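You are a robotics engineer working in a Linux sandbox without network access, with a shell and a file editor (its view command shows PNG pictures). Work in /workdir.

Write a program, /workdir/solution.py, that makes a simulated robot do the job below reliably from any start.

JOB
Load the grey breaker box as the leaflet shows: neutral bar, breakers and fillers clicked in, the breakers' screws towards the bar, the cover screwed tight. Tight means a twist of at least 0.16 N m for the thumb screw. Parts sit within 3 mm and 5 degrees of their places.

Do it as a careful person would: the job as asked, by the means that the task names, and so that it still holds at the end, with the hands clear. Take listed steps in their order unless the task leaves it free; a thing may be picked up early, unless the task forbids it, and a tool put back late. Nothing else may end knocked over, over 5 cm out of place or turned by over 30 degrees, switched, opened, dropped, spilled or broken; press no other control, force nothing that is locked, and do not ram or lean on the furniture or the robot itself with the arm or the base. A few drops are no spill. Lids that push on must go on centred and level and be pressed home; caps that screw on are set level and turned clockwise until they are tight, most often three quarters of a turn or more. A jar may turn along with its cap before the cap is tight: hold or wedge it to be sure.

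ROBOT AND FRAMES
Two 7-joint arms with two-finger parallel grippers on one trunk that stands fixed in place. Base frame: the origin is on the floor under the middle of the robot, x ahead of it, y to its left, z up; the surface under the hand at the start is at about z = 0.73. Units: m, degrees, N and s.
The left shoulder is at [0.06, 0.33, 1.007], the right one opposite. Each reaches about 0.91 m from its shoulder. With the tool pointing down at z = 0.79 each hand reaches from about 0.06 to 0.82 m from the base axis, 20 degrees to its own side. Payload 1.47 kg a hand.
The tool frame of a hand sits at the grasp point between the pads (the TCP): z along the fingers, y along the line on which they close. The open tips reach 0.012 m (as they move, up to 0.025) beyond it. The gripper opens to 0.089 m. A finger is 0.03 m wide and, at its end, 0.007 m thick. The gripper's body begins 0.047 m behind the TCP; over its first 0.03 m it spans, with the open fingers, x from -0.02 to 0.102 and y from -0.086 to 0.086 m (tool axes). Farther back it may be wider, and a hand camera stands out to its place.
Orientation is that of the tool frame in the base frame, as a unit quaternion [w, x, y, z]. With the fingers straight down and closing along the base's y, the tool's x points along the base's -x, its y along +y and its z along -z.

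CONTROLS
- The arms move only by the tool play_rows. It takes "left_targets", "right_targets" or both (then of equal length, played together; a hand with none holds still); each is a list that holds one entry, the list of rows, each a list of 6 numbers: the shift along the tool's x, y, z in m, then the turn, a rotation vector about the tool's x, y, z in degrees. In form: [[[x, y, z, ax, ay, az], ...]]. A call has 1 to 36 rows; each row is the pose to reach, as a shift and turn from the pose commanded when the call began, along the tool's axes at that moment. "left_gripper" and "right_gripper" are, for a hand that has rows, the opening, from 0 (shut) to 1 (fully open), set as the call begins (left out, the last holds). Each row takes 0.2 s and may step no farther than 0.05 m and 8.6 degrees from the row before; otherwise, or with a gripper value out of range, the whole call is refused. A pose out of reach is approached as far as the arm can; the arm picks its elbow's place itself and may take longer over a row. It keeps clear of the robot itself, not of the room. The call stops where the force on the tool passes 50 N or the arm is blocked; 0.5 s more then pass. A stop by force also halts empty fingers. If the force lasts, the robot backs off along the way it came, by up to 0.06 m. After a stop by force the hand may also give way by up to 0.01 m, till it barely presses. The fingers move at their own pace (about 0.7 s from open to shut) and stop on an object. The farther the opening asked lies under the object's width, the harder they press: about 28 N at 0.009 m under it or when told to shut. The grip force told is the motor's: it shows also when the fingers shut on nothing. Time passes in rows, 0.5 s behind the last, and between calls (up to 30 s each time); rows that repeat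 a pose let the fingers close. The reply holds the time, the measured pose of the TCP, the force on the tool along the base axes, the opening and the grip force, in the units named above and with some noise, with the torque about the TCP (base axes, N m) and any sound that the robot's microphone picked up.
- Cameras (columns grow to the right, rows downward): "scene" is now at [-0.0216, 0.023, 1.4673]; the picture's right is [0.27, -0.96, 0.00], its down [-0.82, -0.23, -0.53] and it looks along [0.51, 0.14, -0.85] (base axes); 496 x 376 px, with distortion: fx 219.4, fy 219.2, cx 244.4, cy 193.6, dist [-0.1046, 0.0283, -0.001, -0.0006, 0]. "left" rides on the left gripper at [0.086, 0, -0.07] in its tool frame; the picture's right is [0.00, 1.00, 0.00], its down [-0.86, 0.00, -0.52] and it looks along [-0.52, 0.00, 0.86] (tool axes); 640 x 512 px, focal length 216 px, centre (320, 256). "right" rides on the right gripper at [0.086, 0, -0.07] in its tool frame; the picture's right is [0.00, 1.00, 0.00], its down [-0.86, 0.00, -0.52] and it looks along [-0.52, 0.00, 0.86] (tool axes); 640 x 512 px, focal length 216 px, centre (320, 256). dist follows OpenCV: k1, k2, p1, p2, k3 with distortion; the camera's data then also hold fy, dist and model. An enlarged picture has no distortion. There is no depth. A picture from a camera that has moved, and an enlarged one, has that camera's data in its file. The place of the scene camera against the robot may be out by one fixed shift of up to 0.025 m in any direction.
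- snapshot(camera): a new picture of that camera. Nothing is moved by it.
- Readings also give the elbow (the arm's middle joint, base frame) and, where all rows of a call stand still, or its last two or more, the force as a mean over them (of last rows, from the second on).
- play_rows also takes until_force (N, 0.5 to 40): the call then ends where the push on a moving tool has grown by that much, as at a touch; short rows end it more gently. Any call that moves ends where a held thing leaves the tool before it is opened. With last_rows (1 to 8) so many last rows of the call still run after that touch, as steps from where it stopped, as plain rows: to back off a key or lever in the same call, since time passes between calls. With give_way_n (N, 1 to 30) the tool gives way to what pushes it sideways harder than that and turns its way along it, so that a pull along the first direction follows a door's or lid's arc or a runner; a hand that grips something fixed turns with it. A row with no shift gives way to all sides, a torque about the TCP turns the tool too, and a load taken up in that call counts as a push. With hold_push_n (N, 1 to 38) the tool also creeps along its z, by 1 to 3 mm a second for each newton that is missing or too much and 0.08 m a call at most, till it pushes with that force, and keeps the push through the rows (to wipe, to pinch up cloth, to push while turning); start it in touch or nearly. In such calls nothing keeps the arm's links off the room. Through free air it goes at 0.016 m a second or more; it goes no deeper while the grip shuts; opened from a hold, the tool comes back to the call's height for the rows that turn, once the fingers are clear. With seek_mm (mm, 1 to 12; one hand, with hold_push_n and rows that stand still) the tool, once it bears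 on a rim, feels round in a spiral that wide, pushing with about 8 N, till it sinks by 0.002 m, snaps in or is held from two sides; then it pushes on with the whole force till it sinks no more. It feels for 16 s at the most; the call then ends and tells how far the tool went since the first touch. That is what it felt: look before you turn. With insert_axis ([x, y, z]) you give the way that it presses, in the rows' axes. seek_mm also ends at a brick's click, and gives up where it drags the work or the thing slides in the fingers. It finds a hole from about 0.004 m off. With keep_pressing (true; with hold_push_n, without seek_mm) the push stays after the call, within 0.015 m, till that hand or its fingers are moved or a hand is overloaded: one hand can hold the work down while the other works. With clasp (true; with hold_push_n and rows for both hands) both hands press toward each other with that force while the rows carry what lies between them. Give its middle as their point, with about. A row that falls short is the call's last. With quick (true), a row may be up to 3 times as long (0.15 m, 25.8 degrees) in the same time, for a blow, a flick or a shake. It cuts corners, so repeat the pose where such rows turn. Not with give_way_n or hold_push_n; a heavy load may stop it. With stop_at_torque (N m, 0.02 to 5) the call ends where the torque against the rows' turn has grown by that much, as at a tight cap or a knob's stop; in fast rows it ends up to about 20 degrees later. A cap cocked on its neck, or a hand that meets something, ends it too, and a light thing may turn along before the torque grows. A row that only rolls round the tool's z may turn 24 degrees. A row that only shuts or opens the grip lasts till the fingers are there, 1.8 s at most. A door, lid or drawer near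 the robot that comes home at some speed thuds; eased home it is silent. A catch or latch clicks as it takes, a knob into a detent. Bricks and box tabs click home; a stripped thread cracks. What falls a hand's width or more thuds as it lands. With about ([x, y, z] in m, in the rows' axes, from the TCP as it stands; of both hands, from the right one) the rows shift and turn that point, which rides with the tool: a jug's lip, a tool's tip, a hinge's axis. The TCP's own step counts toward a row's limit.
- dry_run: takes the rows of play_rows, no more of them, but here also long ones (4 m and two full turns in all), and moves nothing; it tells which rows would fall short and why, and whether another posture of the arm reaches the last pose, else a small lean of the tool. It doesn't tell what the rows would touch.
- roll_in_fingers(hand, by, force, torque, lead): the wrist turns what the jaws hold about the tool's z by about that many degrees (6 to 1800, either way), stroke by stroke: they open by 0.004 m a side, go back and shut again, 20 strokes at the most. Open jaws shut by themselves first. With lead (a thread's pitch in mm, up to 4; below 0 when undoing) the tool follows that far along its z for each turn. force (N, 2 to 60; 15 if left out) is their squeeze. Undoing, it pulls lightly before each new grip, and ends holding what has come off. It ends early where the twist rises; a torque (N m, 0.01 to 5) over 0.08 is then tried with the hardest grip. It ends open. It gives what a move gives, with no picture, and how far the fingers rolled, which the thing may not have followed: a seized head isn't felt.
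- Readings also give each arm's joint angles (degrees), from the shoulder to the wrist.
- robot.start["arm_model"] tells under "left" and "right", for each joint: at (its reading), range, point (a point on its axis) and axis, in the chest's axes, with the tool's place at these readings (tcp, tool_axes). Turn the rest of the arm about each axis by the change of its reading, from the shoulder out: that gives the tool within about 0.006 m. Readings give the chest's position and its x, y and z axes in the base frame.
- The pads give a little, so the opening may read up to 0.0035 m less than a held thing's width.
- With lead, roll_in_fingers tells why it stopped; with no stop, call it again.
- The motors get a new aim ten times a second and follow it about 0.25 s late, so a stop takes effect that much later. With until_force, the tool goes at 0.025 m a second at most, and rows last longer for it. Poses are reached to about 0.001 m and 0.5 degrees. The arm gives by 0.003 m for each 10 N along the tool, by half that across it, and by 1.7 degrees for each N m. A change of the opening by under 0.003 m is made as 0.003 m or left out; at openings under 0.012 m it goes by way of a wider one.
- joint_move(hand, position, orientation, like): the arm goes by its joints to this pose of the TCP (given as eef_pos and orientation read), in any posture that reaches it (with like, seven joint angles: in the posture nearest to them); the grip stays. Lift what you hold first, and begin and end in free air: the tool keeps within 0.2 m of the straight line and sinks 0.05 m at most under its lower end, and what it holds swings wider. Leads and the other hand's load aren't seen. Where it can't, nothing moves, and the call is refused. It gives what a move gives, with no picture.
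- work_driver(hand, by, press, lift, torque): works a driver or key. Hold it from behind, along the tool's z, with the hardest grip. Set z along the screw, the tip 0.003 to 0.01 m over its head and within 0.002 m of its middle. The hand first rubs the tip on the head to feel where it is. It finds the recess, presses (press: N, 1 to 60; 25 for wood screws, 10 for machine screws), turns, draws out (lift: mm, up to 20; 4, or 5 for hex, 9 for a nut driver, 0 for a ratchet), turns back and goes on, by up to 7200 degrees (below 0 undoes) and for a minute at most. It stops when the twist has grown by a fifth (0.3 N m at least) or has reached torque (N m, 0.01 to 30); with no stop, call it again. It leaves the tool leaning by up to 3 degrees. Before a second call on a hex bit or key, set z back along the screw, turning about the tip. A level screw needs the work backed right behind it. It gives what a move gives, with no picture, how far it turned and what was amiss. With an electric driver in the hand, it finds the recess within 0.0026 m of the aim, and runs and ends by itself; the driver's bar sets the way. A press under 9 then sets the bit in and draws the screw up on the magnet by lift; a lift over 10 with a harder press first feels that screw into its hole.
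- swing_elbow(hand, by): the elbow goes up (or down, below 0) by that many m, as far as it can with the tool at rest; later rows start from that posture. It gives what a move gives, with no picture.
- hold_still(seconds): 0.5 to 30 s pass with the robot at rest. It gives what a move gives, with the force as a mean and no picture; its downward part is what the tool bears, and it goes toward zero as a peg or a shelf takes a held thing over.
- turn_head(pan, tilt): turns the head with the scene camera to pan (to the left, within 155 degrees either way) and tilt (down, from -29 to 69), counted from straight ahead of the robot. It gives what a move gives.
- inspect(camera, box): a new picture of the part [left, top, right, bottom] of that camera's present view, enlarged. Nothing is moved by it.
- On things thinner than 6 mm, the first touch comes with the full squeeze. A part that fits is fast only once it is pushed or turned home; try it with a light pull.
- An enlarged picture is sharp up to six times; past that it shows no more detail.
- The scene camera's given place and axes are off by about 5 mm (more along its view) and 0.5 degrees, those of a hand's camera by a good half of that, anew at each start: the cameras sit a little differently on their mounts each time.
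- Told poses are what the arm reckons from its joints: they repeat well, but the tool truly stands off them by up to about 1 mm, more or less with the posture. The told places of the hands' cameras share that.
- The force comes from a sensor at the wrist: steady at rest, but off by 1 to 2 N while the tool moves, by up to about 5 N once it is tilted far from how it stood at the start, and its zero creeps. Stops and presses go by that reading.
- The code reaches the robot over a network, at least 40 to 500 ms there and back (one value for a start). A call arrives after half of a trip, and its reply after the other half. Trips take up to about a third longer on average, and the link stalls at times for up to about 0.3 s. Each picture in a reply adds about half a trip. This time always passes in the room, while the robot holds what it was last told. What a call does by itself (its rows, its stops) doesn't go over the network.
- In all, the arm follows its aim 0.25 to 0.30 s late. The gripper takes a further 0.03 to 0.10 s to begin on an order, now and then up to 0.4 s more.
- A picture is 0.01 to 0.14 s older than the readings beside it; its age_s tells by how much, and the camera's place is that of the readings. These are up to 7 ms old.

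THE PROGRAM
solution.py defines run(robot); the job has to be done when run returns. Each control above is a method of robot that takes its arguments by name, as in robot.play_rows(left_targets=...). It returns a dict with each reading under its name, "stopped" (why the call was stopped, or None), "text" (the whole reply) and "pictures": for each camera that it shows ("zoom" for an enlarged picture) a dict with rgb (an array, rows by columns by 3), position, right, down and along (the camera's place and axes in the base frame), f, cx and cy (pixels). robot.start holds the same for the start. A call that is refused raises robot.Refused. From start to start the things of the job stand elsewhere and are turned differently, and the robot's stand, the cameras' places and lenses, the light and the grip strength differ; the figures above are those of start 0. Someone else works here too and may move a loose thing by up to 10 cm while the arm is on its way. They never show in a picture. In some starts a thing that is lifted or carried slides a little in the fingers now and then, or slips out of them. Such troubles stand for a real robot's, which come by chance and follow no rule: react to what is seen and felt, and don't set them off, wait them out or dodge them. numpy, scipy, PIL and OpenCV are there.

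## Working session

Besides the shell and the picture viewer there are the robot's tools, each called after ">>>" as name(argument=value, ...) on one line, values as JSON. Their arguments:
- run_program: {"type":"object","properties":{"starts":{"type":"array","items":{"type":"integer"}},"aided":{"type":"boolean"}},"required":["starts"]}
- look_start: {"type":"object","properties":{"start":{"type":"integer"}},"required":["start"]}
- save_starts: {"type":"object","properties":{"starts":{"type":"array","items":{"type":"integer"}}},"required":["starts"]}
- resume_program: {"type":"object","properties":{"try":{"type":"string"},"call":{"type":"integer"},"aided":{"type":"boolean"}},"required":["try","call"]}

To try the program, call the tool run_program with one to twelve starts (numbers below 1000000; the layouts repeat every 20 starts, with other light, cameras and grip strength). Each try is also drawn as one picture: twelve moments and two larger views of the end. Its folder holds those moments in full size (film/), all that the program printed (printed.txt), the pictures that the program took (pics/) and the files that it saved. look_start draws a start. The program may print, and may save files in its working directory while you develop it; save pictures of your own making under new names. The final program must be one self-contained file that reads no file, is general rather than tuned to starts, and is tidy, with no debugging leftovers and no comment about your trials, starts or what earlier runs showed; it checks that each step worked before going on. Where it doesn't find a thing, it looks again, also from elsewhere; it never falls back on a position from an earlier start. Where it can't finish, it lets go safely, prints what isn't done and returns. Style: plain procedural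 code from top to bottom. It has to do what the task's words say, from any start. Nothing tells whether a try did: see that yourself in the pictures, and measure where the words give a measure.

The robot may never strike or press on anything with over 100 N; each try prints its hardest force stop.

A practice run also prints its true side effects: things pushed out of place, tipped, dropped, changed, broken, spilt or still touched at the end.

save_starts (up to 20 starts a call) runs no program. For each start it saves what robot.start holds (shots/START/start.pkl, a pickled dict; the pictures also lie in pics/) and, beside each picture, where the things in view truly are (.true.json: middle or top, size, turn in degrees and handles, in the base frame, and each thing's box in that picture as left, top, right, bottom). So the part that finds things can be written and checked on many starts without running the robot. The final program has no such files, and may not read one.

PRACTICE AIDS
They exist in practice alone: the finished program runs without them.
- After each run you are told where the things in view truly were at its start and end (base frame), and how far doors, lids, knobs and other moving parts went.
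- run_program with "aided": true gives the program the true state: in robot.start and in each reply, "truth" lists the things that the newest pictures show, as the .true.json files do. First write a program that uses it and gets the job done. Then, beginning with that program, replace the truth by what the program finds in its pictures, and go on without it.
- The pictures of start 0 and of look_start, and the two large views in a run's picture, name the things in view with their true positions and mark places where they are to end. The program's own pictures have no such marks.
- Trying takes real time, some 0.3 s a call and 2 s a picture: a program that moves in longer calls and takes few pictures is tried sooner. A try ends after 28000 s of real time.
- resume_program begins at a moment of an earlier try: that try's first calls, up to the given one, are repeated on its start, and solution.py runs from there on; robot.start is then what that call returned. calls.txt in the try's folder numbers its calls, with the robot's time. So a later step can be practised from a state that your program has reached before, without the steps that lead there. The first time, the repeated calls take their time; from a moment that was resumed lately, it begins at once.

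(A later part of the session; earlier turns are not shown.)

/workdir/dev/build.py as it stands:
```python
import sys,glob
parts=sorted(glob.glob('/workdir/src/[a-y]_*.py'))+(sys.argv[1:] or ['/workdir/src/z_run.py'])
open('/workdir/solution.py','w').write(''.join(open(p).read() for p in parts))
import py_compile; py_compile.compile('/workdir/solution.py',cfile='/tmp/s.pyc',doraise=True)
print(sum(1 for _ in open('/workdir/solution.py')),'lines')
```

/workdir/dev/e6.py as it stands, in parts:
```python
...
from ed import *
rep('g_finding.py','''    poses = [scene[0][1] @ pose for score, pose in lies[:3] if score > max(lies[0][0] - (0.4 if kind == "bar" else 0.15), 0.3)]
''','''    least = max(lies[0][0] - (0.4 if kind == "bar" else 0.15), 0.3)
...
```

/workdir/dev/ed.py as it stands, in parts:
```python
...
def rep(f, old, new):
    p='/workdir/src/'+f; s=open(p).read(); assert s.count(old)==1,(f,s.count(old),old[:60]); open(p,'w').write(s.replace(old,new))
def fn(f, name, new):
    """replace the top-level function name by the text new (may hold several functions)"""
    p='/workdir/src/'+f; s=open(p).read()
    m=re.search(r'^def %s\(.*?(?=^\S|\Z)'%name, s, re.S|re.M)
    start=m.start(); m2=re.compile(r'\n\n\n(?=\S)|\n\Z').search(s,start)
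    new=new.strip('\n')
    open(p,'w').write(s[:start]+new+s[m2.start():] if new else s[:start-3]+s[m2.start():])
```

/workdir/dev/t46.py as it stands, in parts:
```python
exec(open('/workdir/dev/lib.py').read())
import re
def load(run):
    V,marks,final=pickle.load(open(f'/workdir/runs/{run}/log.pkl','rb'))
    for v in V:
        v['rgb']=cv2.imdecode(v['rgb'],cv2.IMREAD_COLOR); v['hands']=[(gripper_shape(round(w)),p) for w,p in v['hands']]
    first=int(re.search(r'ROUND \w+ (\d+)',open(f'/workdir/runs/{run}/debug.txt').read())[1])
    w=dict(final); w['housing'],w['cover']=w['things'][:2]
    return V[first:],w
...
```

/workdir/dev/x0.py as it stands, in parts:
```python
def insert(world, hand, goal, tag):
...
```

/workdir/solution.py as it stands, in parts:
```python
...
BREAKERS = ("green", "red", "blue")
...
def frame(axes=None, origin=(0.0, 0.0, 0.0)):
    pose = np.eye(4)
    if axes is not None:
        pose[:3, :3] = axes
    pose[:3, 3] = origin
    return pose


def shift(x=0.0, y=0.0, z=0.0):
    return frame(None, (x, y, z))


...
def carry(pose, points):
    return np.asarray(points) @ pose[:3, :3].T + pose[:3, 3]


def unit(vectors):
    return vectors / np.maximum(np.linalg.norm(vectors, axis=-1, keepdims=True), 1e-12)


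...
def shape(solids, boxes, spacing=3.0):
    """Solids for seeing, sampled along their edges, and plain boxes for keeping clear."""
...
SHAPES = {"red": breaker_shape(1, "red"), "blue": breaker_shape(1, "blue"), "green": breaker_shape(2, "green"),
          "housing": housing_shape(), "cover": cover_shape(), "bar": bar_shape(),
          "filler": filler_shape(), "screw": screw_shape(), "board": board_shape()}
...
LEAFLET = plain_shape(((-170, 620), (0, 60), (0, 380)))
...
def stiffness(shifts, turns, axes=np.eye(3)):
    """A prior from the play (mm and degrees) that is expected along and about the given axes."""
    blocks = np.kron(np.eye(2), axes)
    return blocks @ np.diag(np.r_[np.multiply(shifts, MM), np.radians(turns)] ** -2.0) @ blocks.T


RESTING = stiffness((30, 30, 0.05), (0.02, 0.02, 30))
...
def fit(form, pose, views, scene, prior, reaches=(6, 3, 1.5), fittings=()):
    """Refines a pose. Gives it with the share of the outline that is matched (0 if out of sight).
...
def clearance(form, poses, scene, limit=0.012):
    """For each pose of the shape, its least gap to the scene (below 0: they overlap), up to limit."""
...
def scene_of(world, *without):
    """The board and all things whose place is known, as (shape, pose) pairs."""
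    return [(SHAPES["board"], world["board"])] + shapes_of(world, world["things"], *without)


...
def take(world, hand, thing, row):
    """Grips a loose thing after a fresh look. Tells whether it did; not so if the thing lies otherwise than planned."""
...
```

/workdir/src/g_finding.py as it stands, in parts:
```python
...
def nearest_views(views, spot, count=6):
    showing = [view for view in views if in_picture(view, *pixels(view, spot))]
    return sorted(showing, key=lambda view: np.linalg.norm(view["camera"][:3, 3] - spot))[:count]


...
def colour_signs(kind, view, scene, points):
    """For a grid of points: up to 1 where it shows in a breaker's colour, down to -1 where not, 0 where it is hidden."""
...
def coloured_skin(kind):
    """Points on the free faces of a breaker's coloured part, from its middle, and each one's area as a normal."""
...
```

```bash
cd /workdir && python dev/build.py && awk 'length>120{print FILENAME": "FNR": "length}' solution.py; python -m pyflakes solution.py 2>/dev/null | head; diff /tmp/solution_035.py solution.py; grep -n "debug\|pickle\|open(" solution.py
```

```text
2273 lines
solution.py: 940: 121
682c682
<     """For each pixel the index of the known thing that it shows (the hands come last) and its colour."""
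---
>     """For each pixel the index of the known thing that it shows (the hands come last), its colour and how far."""
686,688c686,688
<     things, _, colours, _ = first_hits(scene + view["hands"], view["camera"][:3, 3],
<                                        unit(rays) @ view["camera"][:3, :3].T)
<     return [np.kron(found.reshape(grid.shape[:2]), np.ones((4, 4), int)) for found in (things, colours)]
---
>     things, _, colours, distances = first_hits(scene + view["hands"], view["camera"][:3, 3],
>                                                unit(rays) @ view["camera"][:3, :3].T)
>     return [found.reshape(grid.shape[:2]).repeat(4, 0).repeat(4, 1) for found in (things, colours, distances)]
749,750c749,750
< def likeness(view, scene):
<     """How much each pixel looks like each class, and (last) whether it is clear of known things.
---
> def likeness(view, colours):
>     """How much each pixel looks like each class, and (last) whether that can be told.
752c752
<     The scene begins with the board, whose colour is the measure for the others.
---
>     colours are those that the pixels are expected to show; the board's is the measure for the others.
754d753
<     things, colours = backdrop(view, scene)
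765c764
<     return (np.dstack(maps) * ~grown(things > 0, 5)[..., None]).astype(np.float32)
---
>     return np.dstack(maps).astype(np.float32)
778c777,778
<         values, shows = sampled(view, likeness(view, scene), points)
---
>         things, colours, _ = backdrop(view, scene)
>         values, shows = sampled(view, likeness(view, colours) * ~grown(things > 0, 5)[..., None], points)
938a939,986
> def colour_signs(kind, view, scene, points):
>     """For a grid of points: up to 1 where it shows in a breaker's colour, down to -1 where not, 0 where it is hidden."""
>     _, colours, distances = backdrop(view, scene)
>     alike = likeness(view, colours)
>     signs = (2 * alike[..., CLASSES.index(kind)] - alike[..., 6]) * ~grown(colours == COLOUR_INDEX[kind], 5)
>     values, shows = sampled(view, np.dstack([signs, np.minimum(distances, 9)]).astype(np.float32), points)
>     return values[..., 0] * shows * (np.linalg.norm(points - view["camera"][:3, 3], axis=-1) < values[..., 1])
> 
> 
> def coloured_skin(kind):
>     """Points on the free faces of a breaker's coloured part, from its middle, and each one's area as a normal."""
>     middle, half = SHAPES[kind]["box middles"][1], SHAPES[kind]["box halves"][1]
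>     points, areas = [], []
>     for axis, side in ((0, 1), (0, -1), (1, 1), (1, -1), (2, 1)):
>         for shares in itertools.product((-0.75, -0.25, 0.25, 0.75), repeat=2):
>             points.append(np.insert(shares, axis, side) * half)
>             areas.append(side * np.eye(3)[axis] * half.prod() / half[axis])
>     return middle, np.array(points), np.array(areas)
> 
> 
> def find_tumbled(kind, views, scene):
>     """Looks for a breaker that lies any way up on or in other things, by its colour. Gives its pose and match."""
>     axes = np.arange(-0.3, 0.8, 0.008), np.arange(-0.27, 0.17, 0.008), np.arange(0.0, 0.13, 0.008)
>     points = carry(scene[0][1], np.stack(np.meshgrid(*axes, indexing="ij"), -1))
>     signs = np.array([colour_signs(kind, view, scene, points.reshape(len(points), -1, 3)) for view in views])
>     heat = gaussian_filter((np.maximum(signs, 0).sum(0) / (np.abs(signs).sum(0) + 2)).reshape(points.shape[:3]), 0.8)
>     spot = points.reshape(-1, 3)[heat.argmax()]
>     if heat.max() < 0.2:
>         return None, 0.0
>     views, (middle, skin, areas) = nearest_views(views, spot, 8), coloured_skin(kind)
>     turns = Rotation.random(3000, 0).as_matrix()
>     strides, offsets = np.array([48 * 48, 48, 1]), np.array(list(itertools.product(range(-4, 5, 2), repeat=3)))
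>     cells = (np.round(skin @ np.swapaxes(turns, 1, 2) / 0.0025).astype(int) + 24) @ strides
>     near = spot + 0.0025 * (np.moveaxis(np.indices((48, 48, 48)), 0, -1).reshape(48, -1, 3) - 24)
>     scores = 0.0
>     for view in views:
>         sight = unit(view["camera"][:3, 3] - spot) @ turns
>         weights = np.maximum(sight @ areas.T, 0)
>         signs = colour_signs(kind, view, scene, near)
>         scores += np.array([(signs.take(cells + offset) * weights).sum(1) for offset in offsets @ strides])
>     poses = [frame(turns[k], spot + 0.0025 * offsets[scores[:, k].argmax()]) @ shift(*-middle)
>              for k in np.argsort(-scores.max(0))[:300]]
>     poses = [pose for pose, gap in zip(poses, clearance(SHAPES[kind], poses, scene)) if gap > -0.012][:16]
>     play = stiffness((30, 30, 30), (30, 30, 30))
>     return max((fit(SHAPES[kind], pose, views, scene, play, (9, 7, 5, 4, 3, 2, 1.5)) for pose in poses),
>                key=lambda found: found[1], default=(None, 0.0))
> 
> 
990c1038
<     return {"kind": kind, "pose": None, "state": "lost", "studied": kind != "bar"}
---
>     return {"kind": kind, "pose": None, "state": "lost", "studied": kind != "bar", "tumbled": False}
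1392a1441,1444
> def untwisted(world, hand):
>     return abs(reading(world, hand, "joint angles")[2]) < 70
> 
> 
1394,1395c1446,1454
<     """Takes the hand to the goal; by way of its parking place if the arm is twisted or finds no way."""
<     if abs(reading(world, hand, "joint angles")[2]) < 70 and find_way(world, hand, goal, onward):
---
>     """Takes the hand to the goal; by way of a stop with an easy posture if the arm is twisted or finds no way.
> 
>     The parking place may lie past the table's edge, so a hand that holds something first tries a stop over the board.
>     """
>     if untwisted(world, hand) and find_way(world, hand, goal, onward):
>         return
>     x, y, _ = carry(world["board"], (0.255 - SIDE[hand] * 0.3, -0.12, 0.0))
>     if (in_state(world, hand) and find_way(world, hand, hovering(x, y, 0.95, 180))
>             and untwisted(world, hand) and find_way(world, hand, goal, onward)):
1534a1594,1603
> def locate_tumbled(world, views):
>     """Looks for lost breakers in the housing, on the cover and wherever else they may lean."""
>     for thing in in_state(world, "lost"):
>         if thing["kind"] in BREAKERS:
>             scene = scene_of(world) + [(LEAFLET, world["leaflet"])]
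>             pose, match = find_tumbled(thing["kind"], views, scene)
>             if match > 0.38:
>                 thing.update(pose=right_way_round(thing["kind"], pose, views, scene, 0.0), state="loose", tumbled=True)
> 
> 
1561a1631
>         locate_tumbled(world, views)
1858c1928
<     """The thing of this kind to work on next: one that is in a hand, or the one that is easiest to get."""
---
>     """The thing of this kind to work on next: one in a hand, one that may lie in the way, or the easiest to get."""
1866a1937
>     things = [thing for thing in things if thing["tumbled"]] or things
```

```bash
cd /workdir && cat > /tmp/e4.py <<'E'
import sys; sys.path.insert(0,'/workdir/dev')
from ed import *
rep('g_finding.py','''    """For a grid of points: up to 1 where it shows in a breaker's colour, down to -1 where not, 0 where it is hidden."""''',
'''    """For a grid of points: 1 where it shows in a breaker's colour, -1 where in another, 0 where it is hidden."""''')
fn('g_finding.py','find_tumbled','''
def poses_by_colour(kind, spot, views, scene):
    """Poses of a breaker with its coloured part near the spot; those that best explain the colour come first."""
    (middle, skin, areas), cell, count = coloured_skin(kind), 0.0025, 48
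    points = spot + cell * (np.moveaxis(np.indices((count,) * 3), 0, -1).reshape(count, -1, 3) - count // 2)
    turns, offsets = Rotation.random(3000, 0).as_matrix(), np.array(list(itertools.product(range(-4, 5, 2), repeat=3)))
    strides = np.array([count ** 2, count, 1])
    cells = (np.round(skin @ np.swapaxes(turns, 1, 2) / cell).astype(int) + count // 2) @ strides
    scores = np.zeros((len(offsets), len(turns)))
    for view in views:
        facing = np.maximum(unit(view["camera"][:3, 3] - spot) @ turns @ areas.T, 0)
        signs = colour_signs(kind, view, scene, points)
        scores += [(signs.take(cells + offset) * facing).sum(1) for offset in offsets @ strides]
    return [frame(turns[k], spot + cell * offsets[scores[:, k].argmax()]) @ shift(*-middle)
            for k in np.argsort(-scores.max(0))[:300]]


def find_tumbled(kind, views, scene):
    """Looks for a breaker that lies any way up on or in other things, by its colour. Gives its pose and match."""
    axes = np.arange(-0.3, 0.8, 0.008), np.arange(-0.27, 0.17, 0.008), np.arange(0.0, 0.13, 0.008)
    points = carry(scene[0][1], np.stack(np.meshgrid(*axes, indexing="ij"), -1))
    signs = np.array([colour_signs(kind, view, scene, points.reshape(len(points), -1, 3)) for view in views])
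    heat = gaussian_filter((np.maximum(signs, 0).sum(0) / (np.abs(signs).sum(0) + 2)).reshape(points.shape[:3]), 0.8)
    if heat.max() < 0.2:
        return None, 0.0
    spot = points.reshape(-1, 3)[heat.argmax()]
    views, form, play = nearest_views(views, spot, 8), SHAPES[kind], stiffness((30, 30, 30), (30, 30, 30))
    poses = poses_by_colour(kind, spot, views, scene)
    poses = [pose for pose, gap in zip(poses, clearance(form, poses, scene)) if gap > -0.012]
    return max((fit(form, pose, views, scene, play, (9, 7, 5, 4, 3, 2, 1.5)) for pose in poses[:16]),
               key=lambda found: found[1], default=(None, 0.0))
''')
E
python /tmp/e4.py; grep -n "backdrop(" src/*.py
cat > dev/t48.py <<'E'
__name__='x'
exec(open('/workdir/dev/t46.py').read())
for run in sys.argv[1:]:
    views,_=load(run); w,lost=pickle.load(open(f'/tmp/w_{run}.pkl','rb'))
    print(run,'phantoms',[round(find_tumbled(k,views,scene_of(w)+[(LEAFLET,w['leaflet'])])[1],2) for k in BREAKERS],flush=True)
print('no views', [fit(SHAPES['red'],p,[],scene_of(w),RESTING)[1] for p in poses_by_colour('red',np.array([.5,0,.8]),[],scene_of(w))[:1]])
E
(python dev/t46.py 039_start78 037_start74 > /tmp/o1.txt 2>&1 &  python dev/t48.py 036_start71 037_start74 040_start79 038_start77 039_start78 > /tmp/o2.txt 2>&1; wait); cat /tmp/o1.txt /tmp/o2.txt
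python dev/build.py && awk 'length>120{print FILENAME": "FNR": "length}' solution.py; cp solution.py /tmp/solution_043.py; rm -rf /tmp/src_043; cp -r src /tmp/src_043
```

```text
src/g_finding.py:12:def backdrop(view, scene):
src/g_finding.py:36:        clear = ~grown(backdrop(view, [])[0] >= 0, 9)
src/g_finding.py:108:        things, colours, _ = backdrop(view, scene)
src/g_finding.py:258:        pale = ~grown(~np.isin(backdrop(view, scene)[1], (COLOUR_INDEX["grey"], COLOUR_INDEX["white"])), 5)
src/g_finding.py:272:    _, colours, distances = backdrop(view, scene)
039_start78 green std [] match 0.63 err 0.9 gap -2.4 [607. -57. 785.] up [ 1.    0.01 -0.01] 29.8 s
039_start78 blue std [] match 0.61 err 1.6 gap -1.9 [477. -78. 805.] up [-0.02 -0.25 -0.97] 27.7 s
039_start78 red std [] match 0.43 err 3.1 gap -6.4 [ 624. -168.  777.] up [-0.99 -0.04 -0.14] 20.2 s
037_start74 red std [] match 0.56 err 1.8 gap -1.1 [481. 163. 784.] up [-0.    1.   -0.01] 12.9 s
037_start74 blue std [] match 0.46 err 1.8 gap -1.7 [556. -63. 774.] up [-1.   -0.01  0.04] 12.5 s
036_start71 phantoms [0.0, 0.0, 0.0]
037_start74 phantoms [0.0, 0.0, 0.0]
040_start79 phantoms [0.0, 0.0, 0.0]
038_start77 phantoms [0.0, 0.0, 0.0]
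039_start78 phantoms [0.0, 0.37, 0.0]
no views [0.0]
2277 lines
```

```bash
cd /workdir && sed -i 's/if match > 0.38:/if match > 0.4:/' src/j_travel.py && python dev/build.py && cp solution.py /tmp/solution_043.py && rm -rf /tmp/src_043 && cp -r src /tmp/src_043 && grep -c "_log\|pickle" solution.py
```

```text
2277 lines
0
```

>>> run_program(starts=[90,91,92,93,94,95,96,97,98,99])

```text
start 90: the program ran to its end; ended at 1919 s after 852 calls; force stops 0; side effects: none; picture: runs/043_start90/film.png
truly, at the start (base frame, m): breaker housing middle [0.557, 0.017, 0.773], turned -89.0 degrees; breaker cover middle [0.55, 0.377, 0.77], turned -89.0 degrees; neutral bar middle [0.374, 0.547, 0.747], turned -106.0 degrees; double breaker middle [0.319, 0.355, 0.767], turned -28.0 degrees; twenty amp breaker middle [0.381, 0.049, 0.778], turned -89.0 degrees; fifteen amp breaker middle [0.379, 0.169, 0.778], turned -89.0 degrees; twenty amp breaker middle [0.432, -0.095, 0.754], turned 179.0 degrees; twenty amp breaker middle [0.378, 0.229, 0.778], turned -89.0 degrees; fifteen amp breaker middle [0.313, 0.213, 0.754], turned -180.0 degrees; fifteen amp breaker middle [0.38, 0.109, 0.778], turned -89.0 degrees; filler plate middle [0.477, -0.2, 0.755], turned -35.0 degrees; filler plate middle [0.362, -0.264, 0.755], turned -26.0 degrees; thumb screw middle [0.54, -0.212, 0.761], turned -89.0 degrees; thumb screw middle [0.592, -0.211, 0.761], turned -89.0 degrees; thumb screw middle [0.541, -0.264, 0.761], turned -89.0 degrees; thumb screw middle [0.593, -0.263, 0.761], turned -89.0 degrees
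truly, at the end (base frame, m): breaker housing middle [0.558, 0.018, 0.773], turned -89.0 degrees; breaker cover middle [0.558, 0.018, 0.812], turned -89.0 degrees; double breaker middle [0.571, 0.12, 0.791], turned -89.0 degrees; twenty amp breaker middle [0.572, 0.082, 0.791], turned -89.0 degrees; fifteen amp breaker middle [0.574, -0.045, 0.791], turned -89.0 degrees; twenty amp breaker middle [0.573, -0.02, 0.791], turned -89.0 degrees; twenty amp breaker middle [0.573, 0.031, 0.791], turned -89.0 degrees; fifteen amp breaker middle [0.574, -0.071, 0.791], turned -89.0 degrees; fifteen amp breaker middle [0.572, 0.056, 0.791], turned -89.0 degrees; filler plate middle [0.575, -0.096, 0.814], turned 92.0 degrees; filler plate middle [0.573, 0.006, 0.814], turned 91.0 degrees; thumb screw middle [0.483, 0.164, 0.81], turned 74.0 degrees; thumb screw middle [0.627, 0.166, 0.81], turned 69.0 degrees; thumb screw middle [0.488, -0.13, 0.81], turned 74.0 degrees; thumb screw middle [0.632, -0.128, 0.81], turned 82.0 degrees
Trying again: the bar has slipped out of the left hand
Trying again: the green does not go into its seat

start 91: the program ran to its end; ended at 2182 s after 771 calls; force stops 0; side effects: none; picture: runs/043_start91/film.png
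truly, at the start (base frame, m): breaker housing middle [0.53, -0.015, 0.773], turned -90.0 degrees; breaker cover middle [0.53, 0.345, 0.77], turned -90.0 degrees; neutral bar middle [0.328, 0.415, 0.747], turned -15.0 degrees; double breaker middle [0.374, 0.304, 0.767], turned 103.0 degrees; twenty amp breaker middle [0.355, 0.02, 0.778], turned -90.0 degrees; fifteen amp breaker middle [0.355, 0.14, 0.778], turned -90.0 degrees; twenty amp breaker middle [0.373, -0.124, 0.754], turned -100.0 degrees; twenty amp breaker middle [0.354, 0.223, 0.754], turned 76.0 degrees; fifteen amp breaker middle [0.298, -0.027, 0.754], turned -88.0 degrees; fifteen amp breaker middle [0.355, 0.08, 0.778], turned -90.0 degrees; filler plate middle [0.383, -0.204, 0.755], turned -70.0 degrees; filler plate middle [0.327, -0.285, 0.755], turned -65.0 degrees; thumb screw middle [0.509, -0.244, 0.761], turned -90.0 degrees; thumb screw middle [0.561, -0.244, 0.761], turned -90.0 degrees; thumb screw middle [0.509, -0.296, 0.761], turned -90.0 degrees; thumb screw middle [0.561, -0.296, 0.761], turned -90.0 degrees
truly, at the end (base frame, m): breaker housing middle [0.53, -0.015, 0.773], turned -91.0 degrees; breaker cover middle [0.53, -0.015, 0.812], turned -91.0 degrees; double breaker middle [0.546, 0.087, 0.791], turned -90.0 degrees; twenty amp breaker middle [0.546, 0.048, 0.791], turned -91.0 degrees; fifteen amp breaker middle [0.546, 0.023, 0.791], turned -90.0 degrees; twenty amp breaker middle [0.545, -0.053, 0.791], turned -91.0 degrees; twenty amp breaker middle [0.545, -0.002, 0.791], turned -91.0 degrees; fifteen amp breaker middle [0.544, -0.104, 0.791], turned -91.0 degrees; fifteen amp breaker middle [0.545, -0.079, 0.791], turned -91.0 degrees; filler plate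 middle [0.543, -0.129, 0.814], turned 89.0 degrees; filler plate middle [0.544, -0.027, 0.814], turned 89.0 degrees; thumb screw middle [0.46, 0.133, 0.81], turned 65.0 degrees; thumb screw middle [0.604, 0.131, 0.81], turned 74.0 degrees; thumb screw middle [0.457, -0.161, 0.81], turned 65.0 degrees; thumb screw middle [0.601, -0.163, 0.81], turned 57.0 degrees
Trying again: the blue has slipped out of the right hand

start 92: the program ran to its end; ended at 2242 s after 1054 calls; force stops 0; side effects: none; picture: runs/043_start92/film.png
truly, at the start (base frame, m): breaker housing middle [0.711, -0.019, 0.773], turned 92.0 degrees; breaker cover middle [0.642, 0.348, 0.77], turned -89.0 degrees; neutral bar middle [0.478, 0.466, 0.747], turned -161.0 degrees; double breaker middle [0.495, 0.4, 0.767], turned -77.0 degrees; twenty amp breaker middle [0.473, 0.02, 0.778], turned -89.0 degrees; fifteen amp breaker middle [0.471, 0.14, 0.778], turned -89.0 degrees; twenty amp breaker middle [0.474, -0.1, 0.778], turned -89.0 degrees; twenty amp breaker middle [0.501, 0.205, 0.754], turned 27.0 degrees; fifteen amp breaker middle [0.473, -0.04, 0.778], turned -89.0 degrees; fifteen amp breaker middle [0.472, 0.08, 0.778], turned -89.0 degrees; filler plate middle [0.517, -0.174, 0.755], turned -98.0 degrees; filler plate middle [0.465, -0.29, 0.755], turned 166.0 degrees; thumb screw middle [0.631, -0.241, 0.761], turned -89.0 degrees; thumb screw middle [0.683, -0.24, 0.761], turned -89.0 degrees; thumb screw middle [0.631, -0.293, 0.761], turned -89.0 degrees; thumb screw middle [0.683, -0.292, 0.761], turned -89.0 degrees
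truly, at the end (base frame, m): breaker housing middle [0.608, -0.025, 0.773], turned 92.0 degrees; breaker cover middle [0.608, -0.024, 0.812], turned 92.0 degrees; double breaker middle [0.596, -0.127, 0.791], turned 92.0 degrees; twenty amp breaker middle [0.595, -0.089, 0.791], turned 92.0 degrees; fifteen amp breaker middle [0.59, 0.064, 0.791], turned 92.0 degrees; twenty amp breaker middle [0.593, -0.038, 0.791], turned 92.0 degrees; twenty amp breaker middle [0.592, 0.013, 0.791], turned 92.0 degrees; fifteen amp breaker middle [0.594, -0.063, 0.791], turned 92.0 degrees; fifteen amp breaker middle [0.591, 0.038, 0.791], turned 92.0 degrees; filler plate middle [0.593, -0.012, 0.814], turned -88.0 degrees; filler plate middle [0.59, 0.089, 0.814], turned -88.0 degrees; thumb screw middle [0.675, 0.125, 0.81], turned -105.0 degrees; thumb screw middle [0.541, -0.174, 0.81], turned -12.0 degrees; thumb screw middle [0.685, -0.169, 0.81], turned -35.0 degrees; thumb screw middle [0.531, 0.12, 0.81], turned -85.0 degrees
Trying again: the red does not go into its seat
Trying again: the red does not click in
Trying again: the red is caught
Trying again: the red is caught
Trying again: the red is caught
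Trying again: the red is caught

start 93: the program ran to its end; ended at 1772 s after 715 calls; force stops 0; side effects: none; picture: runs/043_start93/film.png
truly, at the start (base frame, m): breaker housing middle [0.53, -0.065, 0.773], turned -90.0 degrees; breaker cover middle [0.53, 0.295, 0.77], turned -90.0 degrees; neutral bar middle [0.33, 0.465, 0.747], turned 117.0 degrees; double breaker middle [0.355, 0.323, 0.767], turned -102.0 degrees; twenty amp breaker middle [0.355, -0.03, 0.778], turned -90.0 degrees; fifteen amp breaker middle [0.355, 0.09, 0.778], turned -90.0 degrees; twenty amp breaker middle [0.302, -0.373, 0.754], turned -95.0 degrees; twenty amp breaker middle [0.376, 0.155, 0.754], turned 173.0 degrees; fifteen amp breaker middle [0.29, -0.269, 0.754], turned -11.0 degrees; fifteen amp breaker middle [0.371, 0.026, 0.754], turned -80.0 degrees; filler plate middle [0.389, -0.3, 0.755], turned -33.0 degrees; filler plate middle [0.464, -0.318, 0.755], turned -171.0 degrees; thumb screw middle [0.509, -0.294, 0.761], turned -90.0 degrees; thumb screw middle [0.561, -0.294, 0.761], turned -90.0 degrees; thumb screw middle [0.509, -0.346, 0.761], turned -90.0 degrees; thumb screw middle [0.561, -0.346, 0.761], turned -90.0 degrees
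truly, at the end (base frame, m): breaker housing middle [0.529, -0.065, 0.773], turned -90.0 degrees; breaker cover middle [0.53, -0.065, 0.812], turned -90.0 degrees; double breaker middle [0.544, 0.037, 0.791], turned -90.0 degrees; twenty amp breaker middle [0.544, -0.002, 0.791], turned -90.0 degrees; fifteen amp breaker middle [0.544, -0.027, 0.791], turned -89.0 degrees; twenty amp breaker middle [0.544, -0.052, 0.791], turned -90.0 degrees; twenty amp breaker middle [0.544, -0.103, 0.79], turned -90.0 degrees; fifteen amp breaker middle [0.544, -0.129, 0.791], turned -90.0 degrees; fifteen amp breaker middle [0.544, -0.154, 0.791], turned -90.0 degrees; filler plate middle [0.545, -0.179, 0.814], turned 90.0 degrees; filler plate middle [0.545, -0.078, 0.814], turned -90.0 degrees; thumb screw middle [0.601, -0.212, 0.81], turned 83.0 degrees; thumb screw middle [0.457, 0.082, 0.81], turned 68.0 degrees; thumb screw middle [0.457, -0.212, 0.81], turned 75.0 degrees; thumb screw middle [0.601, 0.082, 0.81], turned 74.0 degrees
Trying again: the blue does not go into its seat

start 94: the program ran to its end; ended at 2905 s after 1179 calls; force stops 0; side effects: none; picture: runs/043_start94/film.png
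truly, at the start (base frame, m): breaker housing middle [0.523, 0.045, 0.773], turned -91.0 degrees; breaker cover middle [0.53, 0.445, 0.77], turned -90.0 degrees; neutral bar middle [0.323, 0.594, 0.747], turned -171.0 degrees; double breaker middle [0.339, 0.425, 0.767], turned -6.0 degrees; twenty amp breaker middle [0.355, 0.12, 0.778], turned -90.0 degrees; fifteen amp breaker middle [0.355, 0.24, 0.778], turned -90.0 degrees; twenty amp breaker middle [0.291, -0.036, 0.754], turned -30.0 degrees; twenty amp breaker middle [0.383, 0.305, 0.754], turned -72.0 degrees; fifteen amp breaker middle [0.347, 0.054, 0.754], turned 107.0 degrees; fifteen amp breaker middle [0.355, 0.18, 0.778], turned -90.0 degrees; filler plate middle [0.385, -0.062, 0.755], turned -43.0 degrees; filler plate middle [0.379, -0.2, 0.755], turned 119.0 degrees; thumb screw middle [0.509, -0.144, 0.761], turned -90.0 degrees; thumb screw middle [0.561, -0.144, 0.761], turned -90.0 degrees; thumb screw middle [0.509, -0.196, 0.761], turned -90.0 degrees; thumb screw middle [0.561, -0.196, 0.761], turned -90.0 degrees
truly, at the end (base frame, m): breaker housing middle [0.523, 0.045, 0.773], turned -91.0 degrees; breaker cover middle [0.523, 0.046, 0.812], turned -91.0 degrees; double breaker middle [0.539, 0.147, 0.79], turned -91.0 degrees; twenty amp breaker middle [0.539, 0.109, 0.791], turned -91.0 degrees; fifteen amp breaker middle [0.537, -0.018, 0.791], turned -91.0 degrees; twenty amp breaker middle [0.538, 0.058, 0.791], turned -91.0 degrees; twenty amp breaker middle [0.537, 0.007, 0.791], turned -91.0 degrees; fifteen amp breaker middle [0.537, -0.044, 0.79], turned -91.0 degrees; fifteen amp breaker middle [0.539, 0.083, 0.791], turned -91.0 degrees; filler plate middle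 [0.537, -0.068, 0.814], turned 89.0 degrees; filler plate middle [0.538, 0.033, 0.814], turned 89.0 degrees; thumb screw middle [0.597, 0.191, 0.81], turned 101.0 degrees; thumb screw middle [0.593, -0.103, 0.81], turned -19.0 degrees; thumb screw middle [0.449, -0.101, 0.81], turned -3.0 degrees; thumb screw middle [0.453, 0.193, 0.81], turned 71.0 degrees; panel kit board middle [0.455, 0.19, 0.746], turned -90.0 degrees
Trying again: the cover does not go on
Trying again: the screw has slipped out of the right hand
Trying again: the screw had to be laid down
Trying again: the screw had to be laid down
Trying again: the screw had to be laid down
Trying again: the screw had to be laid down

start 95: the program ran to its end; ended at 1918 s after 704 calls; force stops 0; side effects: none; picture: runs/043_start95/film.png
truly, at the start (base frame, m): breaker housing middle [0.48, 0.035, 0.773], turned -90.0 degrees; breaker cover middle [0.48, 0.395, 0.77], turned -90.0 degrees; neutral bar middle [0.261, 0.402, 0.747], turned -82.0 degrees; double breaker middle [0.337, 0.349, 0.767], turned 8.0 degrees; twenty amp breaker middle [0.305, 0.07, 0.778], turned -90.0 degrees; fifteen amp breaker middle [0.327, 0.193, 0.754], turned -73.0 degrees; twenty amp breaker middle [0.3, 0.008, 0.754], turned 92.0 degrees; twenty amp breaker middle [0.305, 0.25, 0.778], turned -90.0 degrees; fifteen amp breaker middle [0.244, -0.178, 0.754], turned 75.0 degrees; fifteen amp breaker middle [0.305, 0.13, 0.778], turned -90.0 degrees; filler plate middle [0.368, -0.217, 0.755], turned 0.0 degrees; filler plate middle [0.297, -0.214, 0.755], turned 6.0 degrees; thumb screw middle [0.459, -0.194, 0.761], turned -90.0 degrees; thumb screw middle [0.511, -0.194, 0.761], turned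 -90.0 degrees; thumb screw middle [0.459, -0.246, 0.761], turned -90.0 degrees; thumb screw middle [0.511, -0.246, 0.761], turned -90.0 degrees
truly, at the end (base frame, m): breaker housing middle [0.48, 0.035, 0.773], turned -90.0 degrees; breaker cover middle [0.48, 0.035, 0.812], turned -90.0 degrees; double breaker middle [0.494, 0.137, 0.791], turned -90.0 degrees; twenty amp breaker middle [0.494, 0.048, 0.791], turned -90.0 degrees; fifteen amp breaker middle [0.495, -0.054, 0.791], turned -90.0 degrees; twenty amp breaker middle [0.495, -0.003, 0.791], turned -90.0 degrees; twenty amp breaker middle [0.494, 0.099, 0.791], turned -90.0 degrees; fifteen amp breaker middle [0.495, -0.028, 0.791], turned -90.0 degrees; fifteen amp breaker middle [0.494, 0.073, 0.791], turned -90.0 degrees; filler plate middle [0.495, 0.022, 0.814], turned 90.0 degrees; filler plate middle [0.496, -0.08, 0.814], turned -90.0 degrees; thumb screw middle [0.551, 0.182, 0.81], turned 75.0 degrees; thumb screw middle [0.407, 0.182, 0.81], turned 73.0 degrees; thumb screw middle [0.408, -0.112, 0.81], turned 75.0 degrees; thumb screw middle [0.552, -0.112, 0.81], turned 74.0 degrees
Trying again: the screw does not draw tight
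Trying again: the screw does not draw tight

start 96: the program ran to its end; ended at 1706 s after 703 calls; force stops 0; side effects: none; picture: runs/043_start96/film.png
truly, at the start (base frame, m): breaker housing middle [0.597, -0.067, 0.773], turned -90.0 degrees; breaker cover middle [0.596, 0.293, 0.77], turned -90.0 degrees; neutral bar middle [0.411, 0.315, 0.747], turned 32.0 degrees; double breaker middle [0.382, 0.169, 0.767], turned 170.0 degrees; twenty amp breaker middle [0.46, -0.031, 0.754], turned 84.0 degrees; fifteen amp breaker middle [0.422, 0.088, 0.778], turned -90.0 degrees; twenty amp breaker middle [0.503, -0.388, 0.754], turned 11.0 degrees; twenty amp breaker middle [0.462, 0.152, 0.754], turned 157.0 degrees; fifteen amp breaker middle [0.359, -0.049, 0.754], turned 50.0 degrees; fifteen amp breaker middle [0.422, 0.028, 0.778], turned -90.0 degrees; filler plate middle [0.481, -0.269, 0.755], turned -104.0 degrees; filler plate middle [0.395, -0.351, 0.755], turned 26.0 degrees; thumb screw middle [0.577, -0.296, 0.761], turned -90.0 degrees; thumb screw middle [0.629, -0.295, 0.761], turned -90.0 degrees; thumb screw middle [0.577, -0.348, 0.761], turned -90.0 degrees; thumb screw middle [0.629, -0.347, 0.761], turned -90.0 degrees
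truly, at the end (base frame, m): breaker housing middle [0.597, -0.067, 0.773], turned -90.0 degrees; breaker cover middle [0.597, -0.066, 0.812], turned -90.0 degrees; double breaker middle [0.612, 0.035, 0.791], turned -90.0 degrees; twenty amp breaker middle [0.612, -0.105, 0.791], turned -90.0 degrees; fifteen amp breaker middle [0.612, -0.028, 0.791], turned -90.0 degrees; twenty amp breaker middle [0.612, -0.003, 0.791], turned -89.0 degrees; twenty amp breaker middle [0.612, -0.054, 0.791], turned -90.0 degrees; fifteen amp breaker middle [0.612, -0.155, 0.791], turned -90.0 degrees; fifteen amp breaker middle [0.612, -0.13, 0.791], turned -90.0 degrees; filler plate middle [0.612, -0.079, 0.814], turned -90.0 degrees; filler plate middle [0.612, -0.181, 0.814], turned 90.0 degrees; thumb screw middle [0.67, -0.213, 0.81], turned 70.0 degrees; thumb screw middle [0.669, 0.081, 0.81], turned 65.0 degrees; thumb screw middle [0.526, -0.214, 0.81], turned 69.0 degrees; thumb screw middle [0.525, 0.08, 0.81], turned 69.0 degrees

start 97: the program ran to its end; ended at 1934 s after 672 calls; force stops 0; side effects: none; picture: runs/043_start97/film.png
truly, at the start (base frame, m): breaker housing middle [0.489, -0.056, 0.773], turned -89.0 degrees; breaker cover middle [0.485, 0.304, 0.77], turned -89.0 degrees; neutral bar middle [0.332, 0.378, 0.747], turned 54.0 degrees; double breaker middle [0.266, 0.255, 0.767], turned 47.0 degrees; twenty amp breaker middle [0.314, -0.023, 0.778], turned -89.0 degrees; fifteen amp breaker middle [0.338, 0.094, 0.754], turned -94.0 degrees; twenty amp breaker middle [0.238, -0.116, 0.754], turned -179.0 degrees; twenty amp breaker middle [0.316, 0.16, 0.754], turned 54.0 degrees; fifteen amp breaker middle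 [0.345, -0.121, 0.754], turned 7.0 degrees; fifteen amp breaker middle [0.313, 0.037, 0.778], turned -89.0 degrees; filler plate middle [0.401, -0.29, 0.755], turned 121.0 degrees; filler plate middle [0.327, -0.35, 0.755], turned -78.0 degrees; thumb screw middle [0.472, -0.285, 0.761], turned -89.0 degrees; thumb screw middle [0.524, -0.284, 0.761], turned -89.0 degrees; thumb screw middle [0.472, -0.337, 0.761], turned -89.0 degrees; thumb screw middle [0.524, -0.336, 0.761], turned -89.0 degrees
truly, at the end (base frame, m): breaker housing middle [0.49, -0.056, 0.773], turned -89.0 degrees; breaker cover middle [0.49, -0.056, 0.812], turned -89.0 degrees; double breaker middle [0.504, 0.046, 0.791], turned -89.0 degrees; twenty amp breaker middle [0.504, 0.007, 0.791], turned -89.0 degrees; fifteen amp breaker middle [0.506, -0.145, 0.791], turned -89.0 degrees; twenty amp breaker middle [0.505, -0.043, 0.791], turned -89.0 degrees; twenty amp breaker middle [0.505, -0.094, 0.791], turned -89.0 degrees; fifteen amp breaker middle [0.505, -0.12, 0.791], turned -89.0 degrees; fifteen amp breaker middle [0.504, -0.018, 0.791], turned -89.0 degrees; filler plate middle [0.507, -0.17, 0.814], turned -89.0 degrees; filler plate middle [0.506, -0.069, 0.814], turned 91.0 degrees; thumb screw middle [0.563, -0.202, 0.81], turned 74.0 degrees; thumb screw middle [0.416, 0.09, 0.81], turned 76.0 degrees; thumb screw middle [0.419, -0.204, 0.81], turned 73.0 degrees; thumb screw middle [0.56, 0.092, 0.81], turned 68.0 degrees

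start 98: the program ran to its end; ended at 2072 s after 815 calls; force stops 0; side effects: none; picture: runs/043_start98/film.png
truly, at the start (base frame, m): breaker housing middle [0.593, -0.055, 0.773], turned -90.0 degrees; breaker cover middle [0.595, 0.305, 0.77], turned -90.0 degrees; neutral bar middle [0.399, 0.322, 0.747], turned 24.0 degrees; double breaker middle [0.411, 0.422, 0.767], turned 86.0 degrees; twenty amp breaker middle [0.418, -0.018, 0.778], turned -90.0 degrees; fifteen amp breaker middle [0.428, 0.091, 0.754], turned 81.0 degrees; twenty amp breaker middle [0.447, -0.131, 0.754], turned -83.0 degrees; twenty amp breaker middle [0.419, 0.162, 0.778], turned -90.0 degrees; fifteen amp breaker middle [0.417, -0.078, 0.778], turned -90.0 degrees; fifteen amp breaker middle [0.418, 0.042, 0.778], turned -90.0 degrees; filler plate middle [0.386, -0.206, 0.755], turned 35.0 degrees; filler plate middle [0.452, -0.289, 0.755], turned 121.0 degrees; thumb screw middle [0.57, -0.284, 0.761], turned -90.0 degrees; thumb screw middle [0.622, -0.284, 0.761], turned -90.0 degrees; thumb screw middle [0.57, -0.336, 0.761], turned -90.0 degrees; thumb screw middle [0.622, -0.336, 0.761], turned -90.0 degrees
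truly, at the end (base frame, m): breaker housing middle [0.594, -0.056, 0.773], turned -90.0 degrees; breaker cover middle [0.595, -0.056, 0.812], turned -90.0 degrees; double breaker middle [0.61, 0.046, 0.791], turned -90.0 degrees; twenty amp breaker middle [0.61, 0.008, 0.791], turned -90.0 degrees; fifteen amp breaker middle [0.609, -0.145, 0.791], turned -91.0 degrees; twenty amp breaker middle [0.609, -0.094, 0.79], turned -90.0 degrees; twenty amp breaker middle [0.609, -0.043, 0.791], turned -90.0 degrees; fifteen amp breaker middle [0.609, -0.119, 0.791], turned -91.0 degrees; fifteen amp breaker middle [0.61, -0.018, 0.791], turned -90.0 degrees; filler plate middle [0.609, -0.171, 0.814], turned 89.0 degrees; filler plate middle [0.61, -0.069, 0.814], turned -91.0 degrees; thumb screw middle [0.521, -0.202, 0.81], turned 94.0 degrees; thumb screw middle [0.665, -0.203, 0.81], turned 70.0 degrees; thumb screw middle [0.523, 0.092, 0.81], turned 66.0 degrees; thumb screw middle [0.667, 0.091, 0.81], turned 96.0 degrees
Trying again: the green is caught
Trying again: the red has slipped out of the right hand

start 99: the program ran to its end; ended at 1868 s after 768 calls; force stops 1, the hardest at 57 N; side effects: none; picture: runs/043_start99/film.png
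truly, at the start (base frame, m): breaker housing middle [0.598, -0.094, 0.773], turned 86.0 degrees; breaker cover middle [0.53, 0.295, 0.77], turned -90.0 degrees; neutral bar middle [0.322, 0.385, 0.747], turned -59.0 degrees; double breaker middle [0.326, 0.262, 0.767], turned -115.0 degrees; twenty amp breaker middle [0.355, -0.03, 0.778], turned -90.0 degrees; fifteen amp breaker middle [0.355, 0.09, 0.778], turned -90.0 degrees; twenty amp breaker middle [0.318, -0.172, 0.754], turned 117.0 degrees; twenty amp breaker middle [0.389, 0.143, 0.754], turned 130.0 degrees; fifteen amp breaker middle [0.355, -0.09, 0.778], turned -90.0 degrees; fifteen amp breaker middle [0.355, 0.03, 0.778], turned -90.0 degrees; filler plate middle [0.329, -0.328, 0.755], turned 25.0 degrees; filler plate middle [0.427, -0.288, 0.755], turned -160.0 degrees; thumb screw middle [0.509, -0.294, 0.761], turned -90.0 degrees; thumb screw middle [0.561, -0.294, 0.761], turned -90.0 degrees; thumb screw middle [0.509, -0.346, 0.761], turned -90.0 degrees; thumb screw middle [0.561, -0.346, 0.761], turned -90.0 degrees
truly, at the end (base frame, m): breaker housing middle [0.599, -0.093, 0.773], turned 86.0 degrees; breaker cover middle [0.599, -0.093, 0.812], turned 86.0 degrees; double breaker middle [0.576, -0.193, 0.791], turned 85.0 degrees; twenty amp breaker middle [0.579, -0.155, 0.791], turned 85.0 degrees; fifteen amp breaker middle [0.581, -0.13, 0.791], turned 85.0 degrees; twenty amp breaker middle [0.587, -0.054, 0.791], turned 86.0 degrees; twenty amp breaker middle [0.583, -0.105, 0.791], turned 86.0 degrees; fifteen amp breaker middle [0.591, -0.004, 0.791], turned 86.0 degrees; fifteen amp breaker middle [0.589, -0.029, 0.791], turned 86.0 degrees; filler plate middle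 [0.593, 0.022, 0.814], turned 86.0 degrees; filler plate middle [0.585, -0.079, 0.814], turned -94.0 degrees; thumb screw middle [0.515, -0.234, 0.81], turned -22.0 degrees; thumb screw middle [0.659, -0.246, 0.81], turned -59.0 degrees; thumb screw middle [0.538, 0.059, 0.81], turned -114.0 degrees; thumb screw middle [0.682, 0.048, 0.81], turned -110.0 degrees
Trying again: the left hand missed the red
```

```bash
cd /workdir; cmp solution.py /tmp/solution_043.py && echo "solution.py = 043 build"; cmp solution.py runs/043_start90/solution.py && echo same as run; head -5 runs/043_start92/calls.txt; ls runs/043_start92 runs/043_start92/film; for s in 90 91 92 93 94 95 96 97 98 99; do echo $s $(ls runs/043_start$s/film | tr '\n' ' '); done; grep -v "play_rows\|dry_run\|snapshot\|inspect" runs/043_start99/calls.txt | head -40
```

```text
solution.py = 043 build
same as run
1 4.6 s play_rows
2 9.2 s play_rows
3 9.3 s snapshot
4 9.4 s snapshot
5 11.7 s play_rows
runs/043_start92:
calls.txt
film
film.png
pics
printed.txt
solution.py

runs/043_start92/film:
00_0s.png
01_81s.png
02_136s.png
03_195s.png
04_304s.png
05_472s.png
06_725s.png
07_948s.png
08_1169s.png
09_1404s.png
10_1841s.png
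11_2242s.png
90 00_0s.png 01_70s.png 02_123s.png 03_189s.png 04_270s.png 05_377s.png 06_577s.png 07_798s.png 08_1035s.png 09_1268s.png 10_1676s.png 11_1919s.png
91 00_0s.png 01_92s.png 02_134s.png 03_222s.png 04_313s.png 05_484s.png 06_667s.png 07_976s.png 08_1143s.png 09_1501s.png 10_1799s.png 11_2182s.png
92 00_0s.png 01_81s.png 02_136s.png 03_195s.png 04_304s.png 05_472s.png 06_725s.png 07_948s.png 08_1169s.png 09_1404s.png 10_1841s.png 11_2242s.png
93 00_0s.png 01_72s.png 02_122s.png 03_178s.png 04_249s.png 05_386s.png 06_534s.png 07_820s.png 08_1012s.png 09_1228s.png 10_1571s.png 11_1772s.png
94 00_0s.png 01_83s.png 02_139s.png 03_252s.png 04_392s.png 05_609s.png 06_886s.png 07_1151s.png 08_1447s.png 09_1951s.png 10_2402s.png 11_2905s.png
95 00_0s.png 01_47s.png 02_125s.png 03_180s.png 04_281s.png 05_397s.png 06_615s.png 07_842s.png 08_1118s.png 09_1336s.png 10_1722s.png 11_1918s.png
96 00_0s.png 01_83s.png 02_126s.png 03_184s.png 04_256s.png 05_354s.png 06_543s.png 07_754s.png 08_1030s.png 09_1250s.png 10_1473s.png 11_1706s.png
97 00_0s.png 01_50s.png 02_135s.png 03_198s.png 04_279s.png 05_435s.png 06_600s.png 07_916s.png 08_1109s.png 09_1345s.png 10_1718s.png 11_1934s.png
98 00_0s.png 01_85s.png 02_126s.png 03_202s.png 04_317s.png 05_438s.png 06_668s.png 07_870s.png 08_1076s.png 09_1400s.png 10_1702s.png 11_2072s.png
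99 00_0s.png 01_73s.png 02_126s.png 03_181s.png 04_259s.png 05_405s.png 06_566s.png 07_871s.png 08_1081s.png 09_1307s.png 10_1668s.png 11_1868s.png
31 81.0 s joint_move
56 123.9 s hold_still
108 211.4 s hold_still
119 230.4 s joint_move
188 334.5 s joint_move
272 470.1 s hold_still
321 557.3 s hold_still
332 577.0 s joint_move
548 1011.2 s roll_in_fingers
550 1081.4 s roll_in_fingers
552 1094.0 s roll_in_fingers
601 1235.9 s roll_in_fingers
604 1306.6 s roll_in_fingers
606 1319.1 s roll_in_fingers
648 1452.0 s roll_in_fingers
650 1523.7 s roll_in_fingers
652 1537.4 s roll_in_fingers
693 1667.8 s roll_in_fingers
695 1740.0 s roll_in_fingers
697 1753.8 s roll_in_fingers
```

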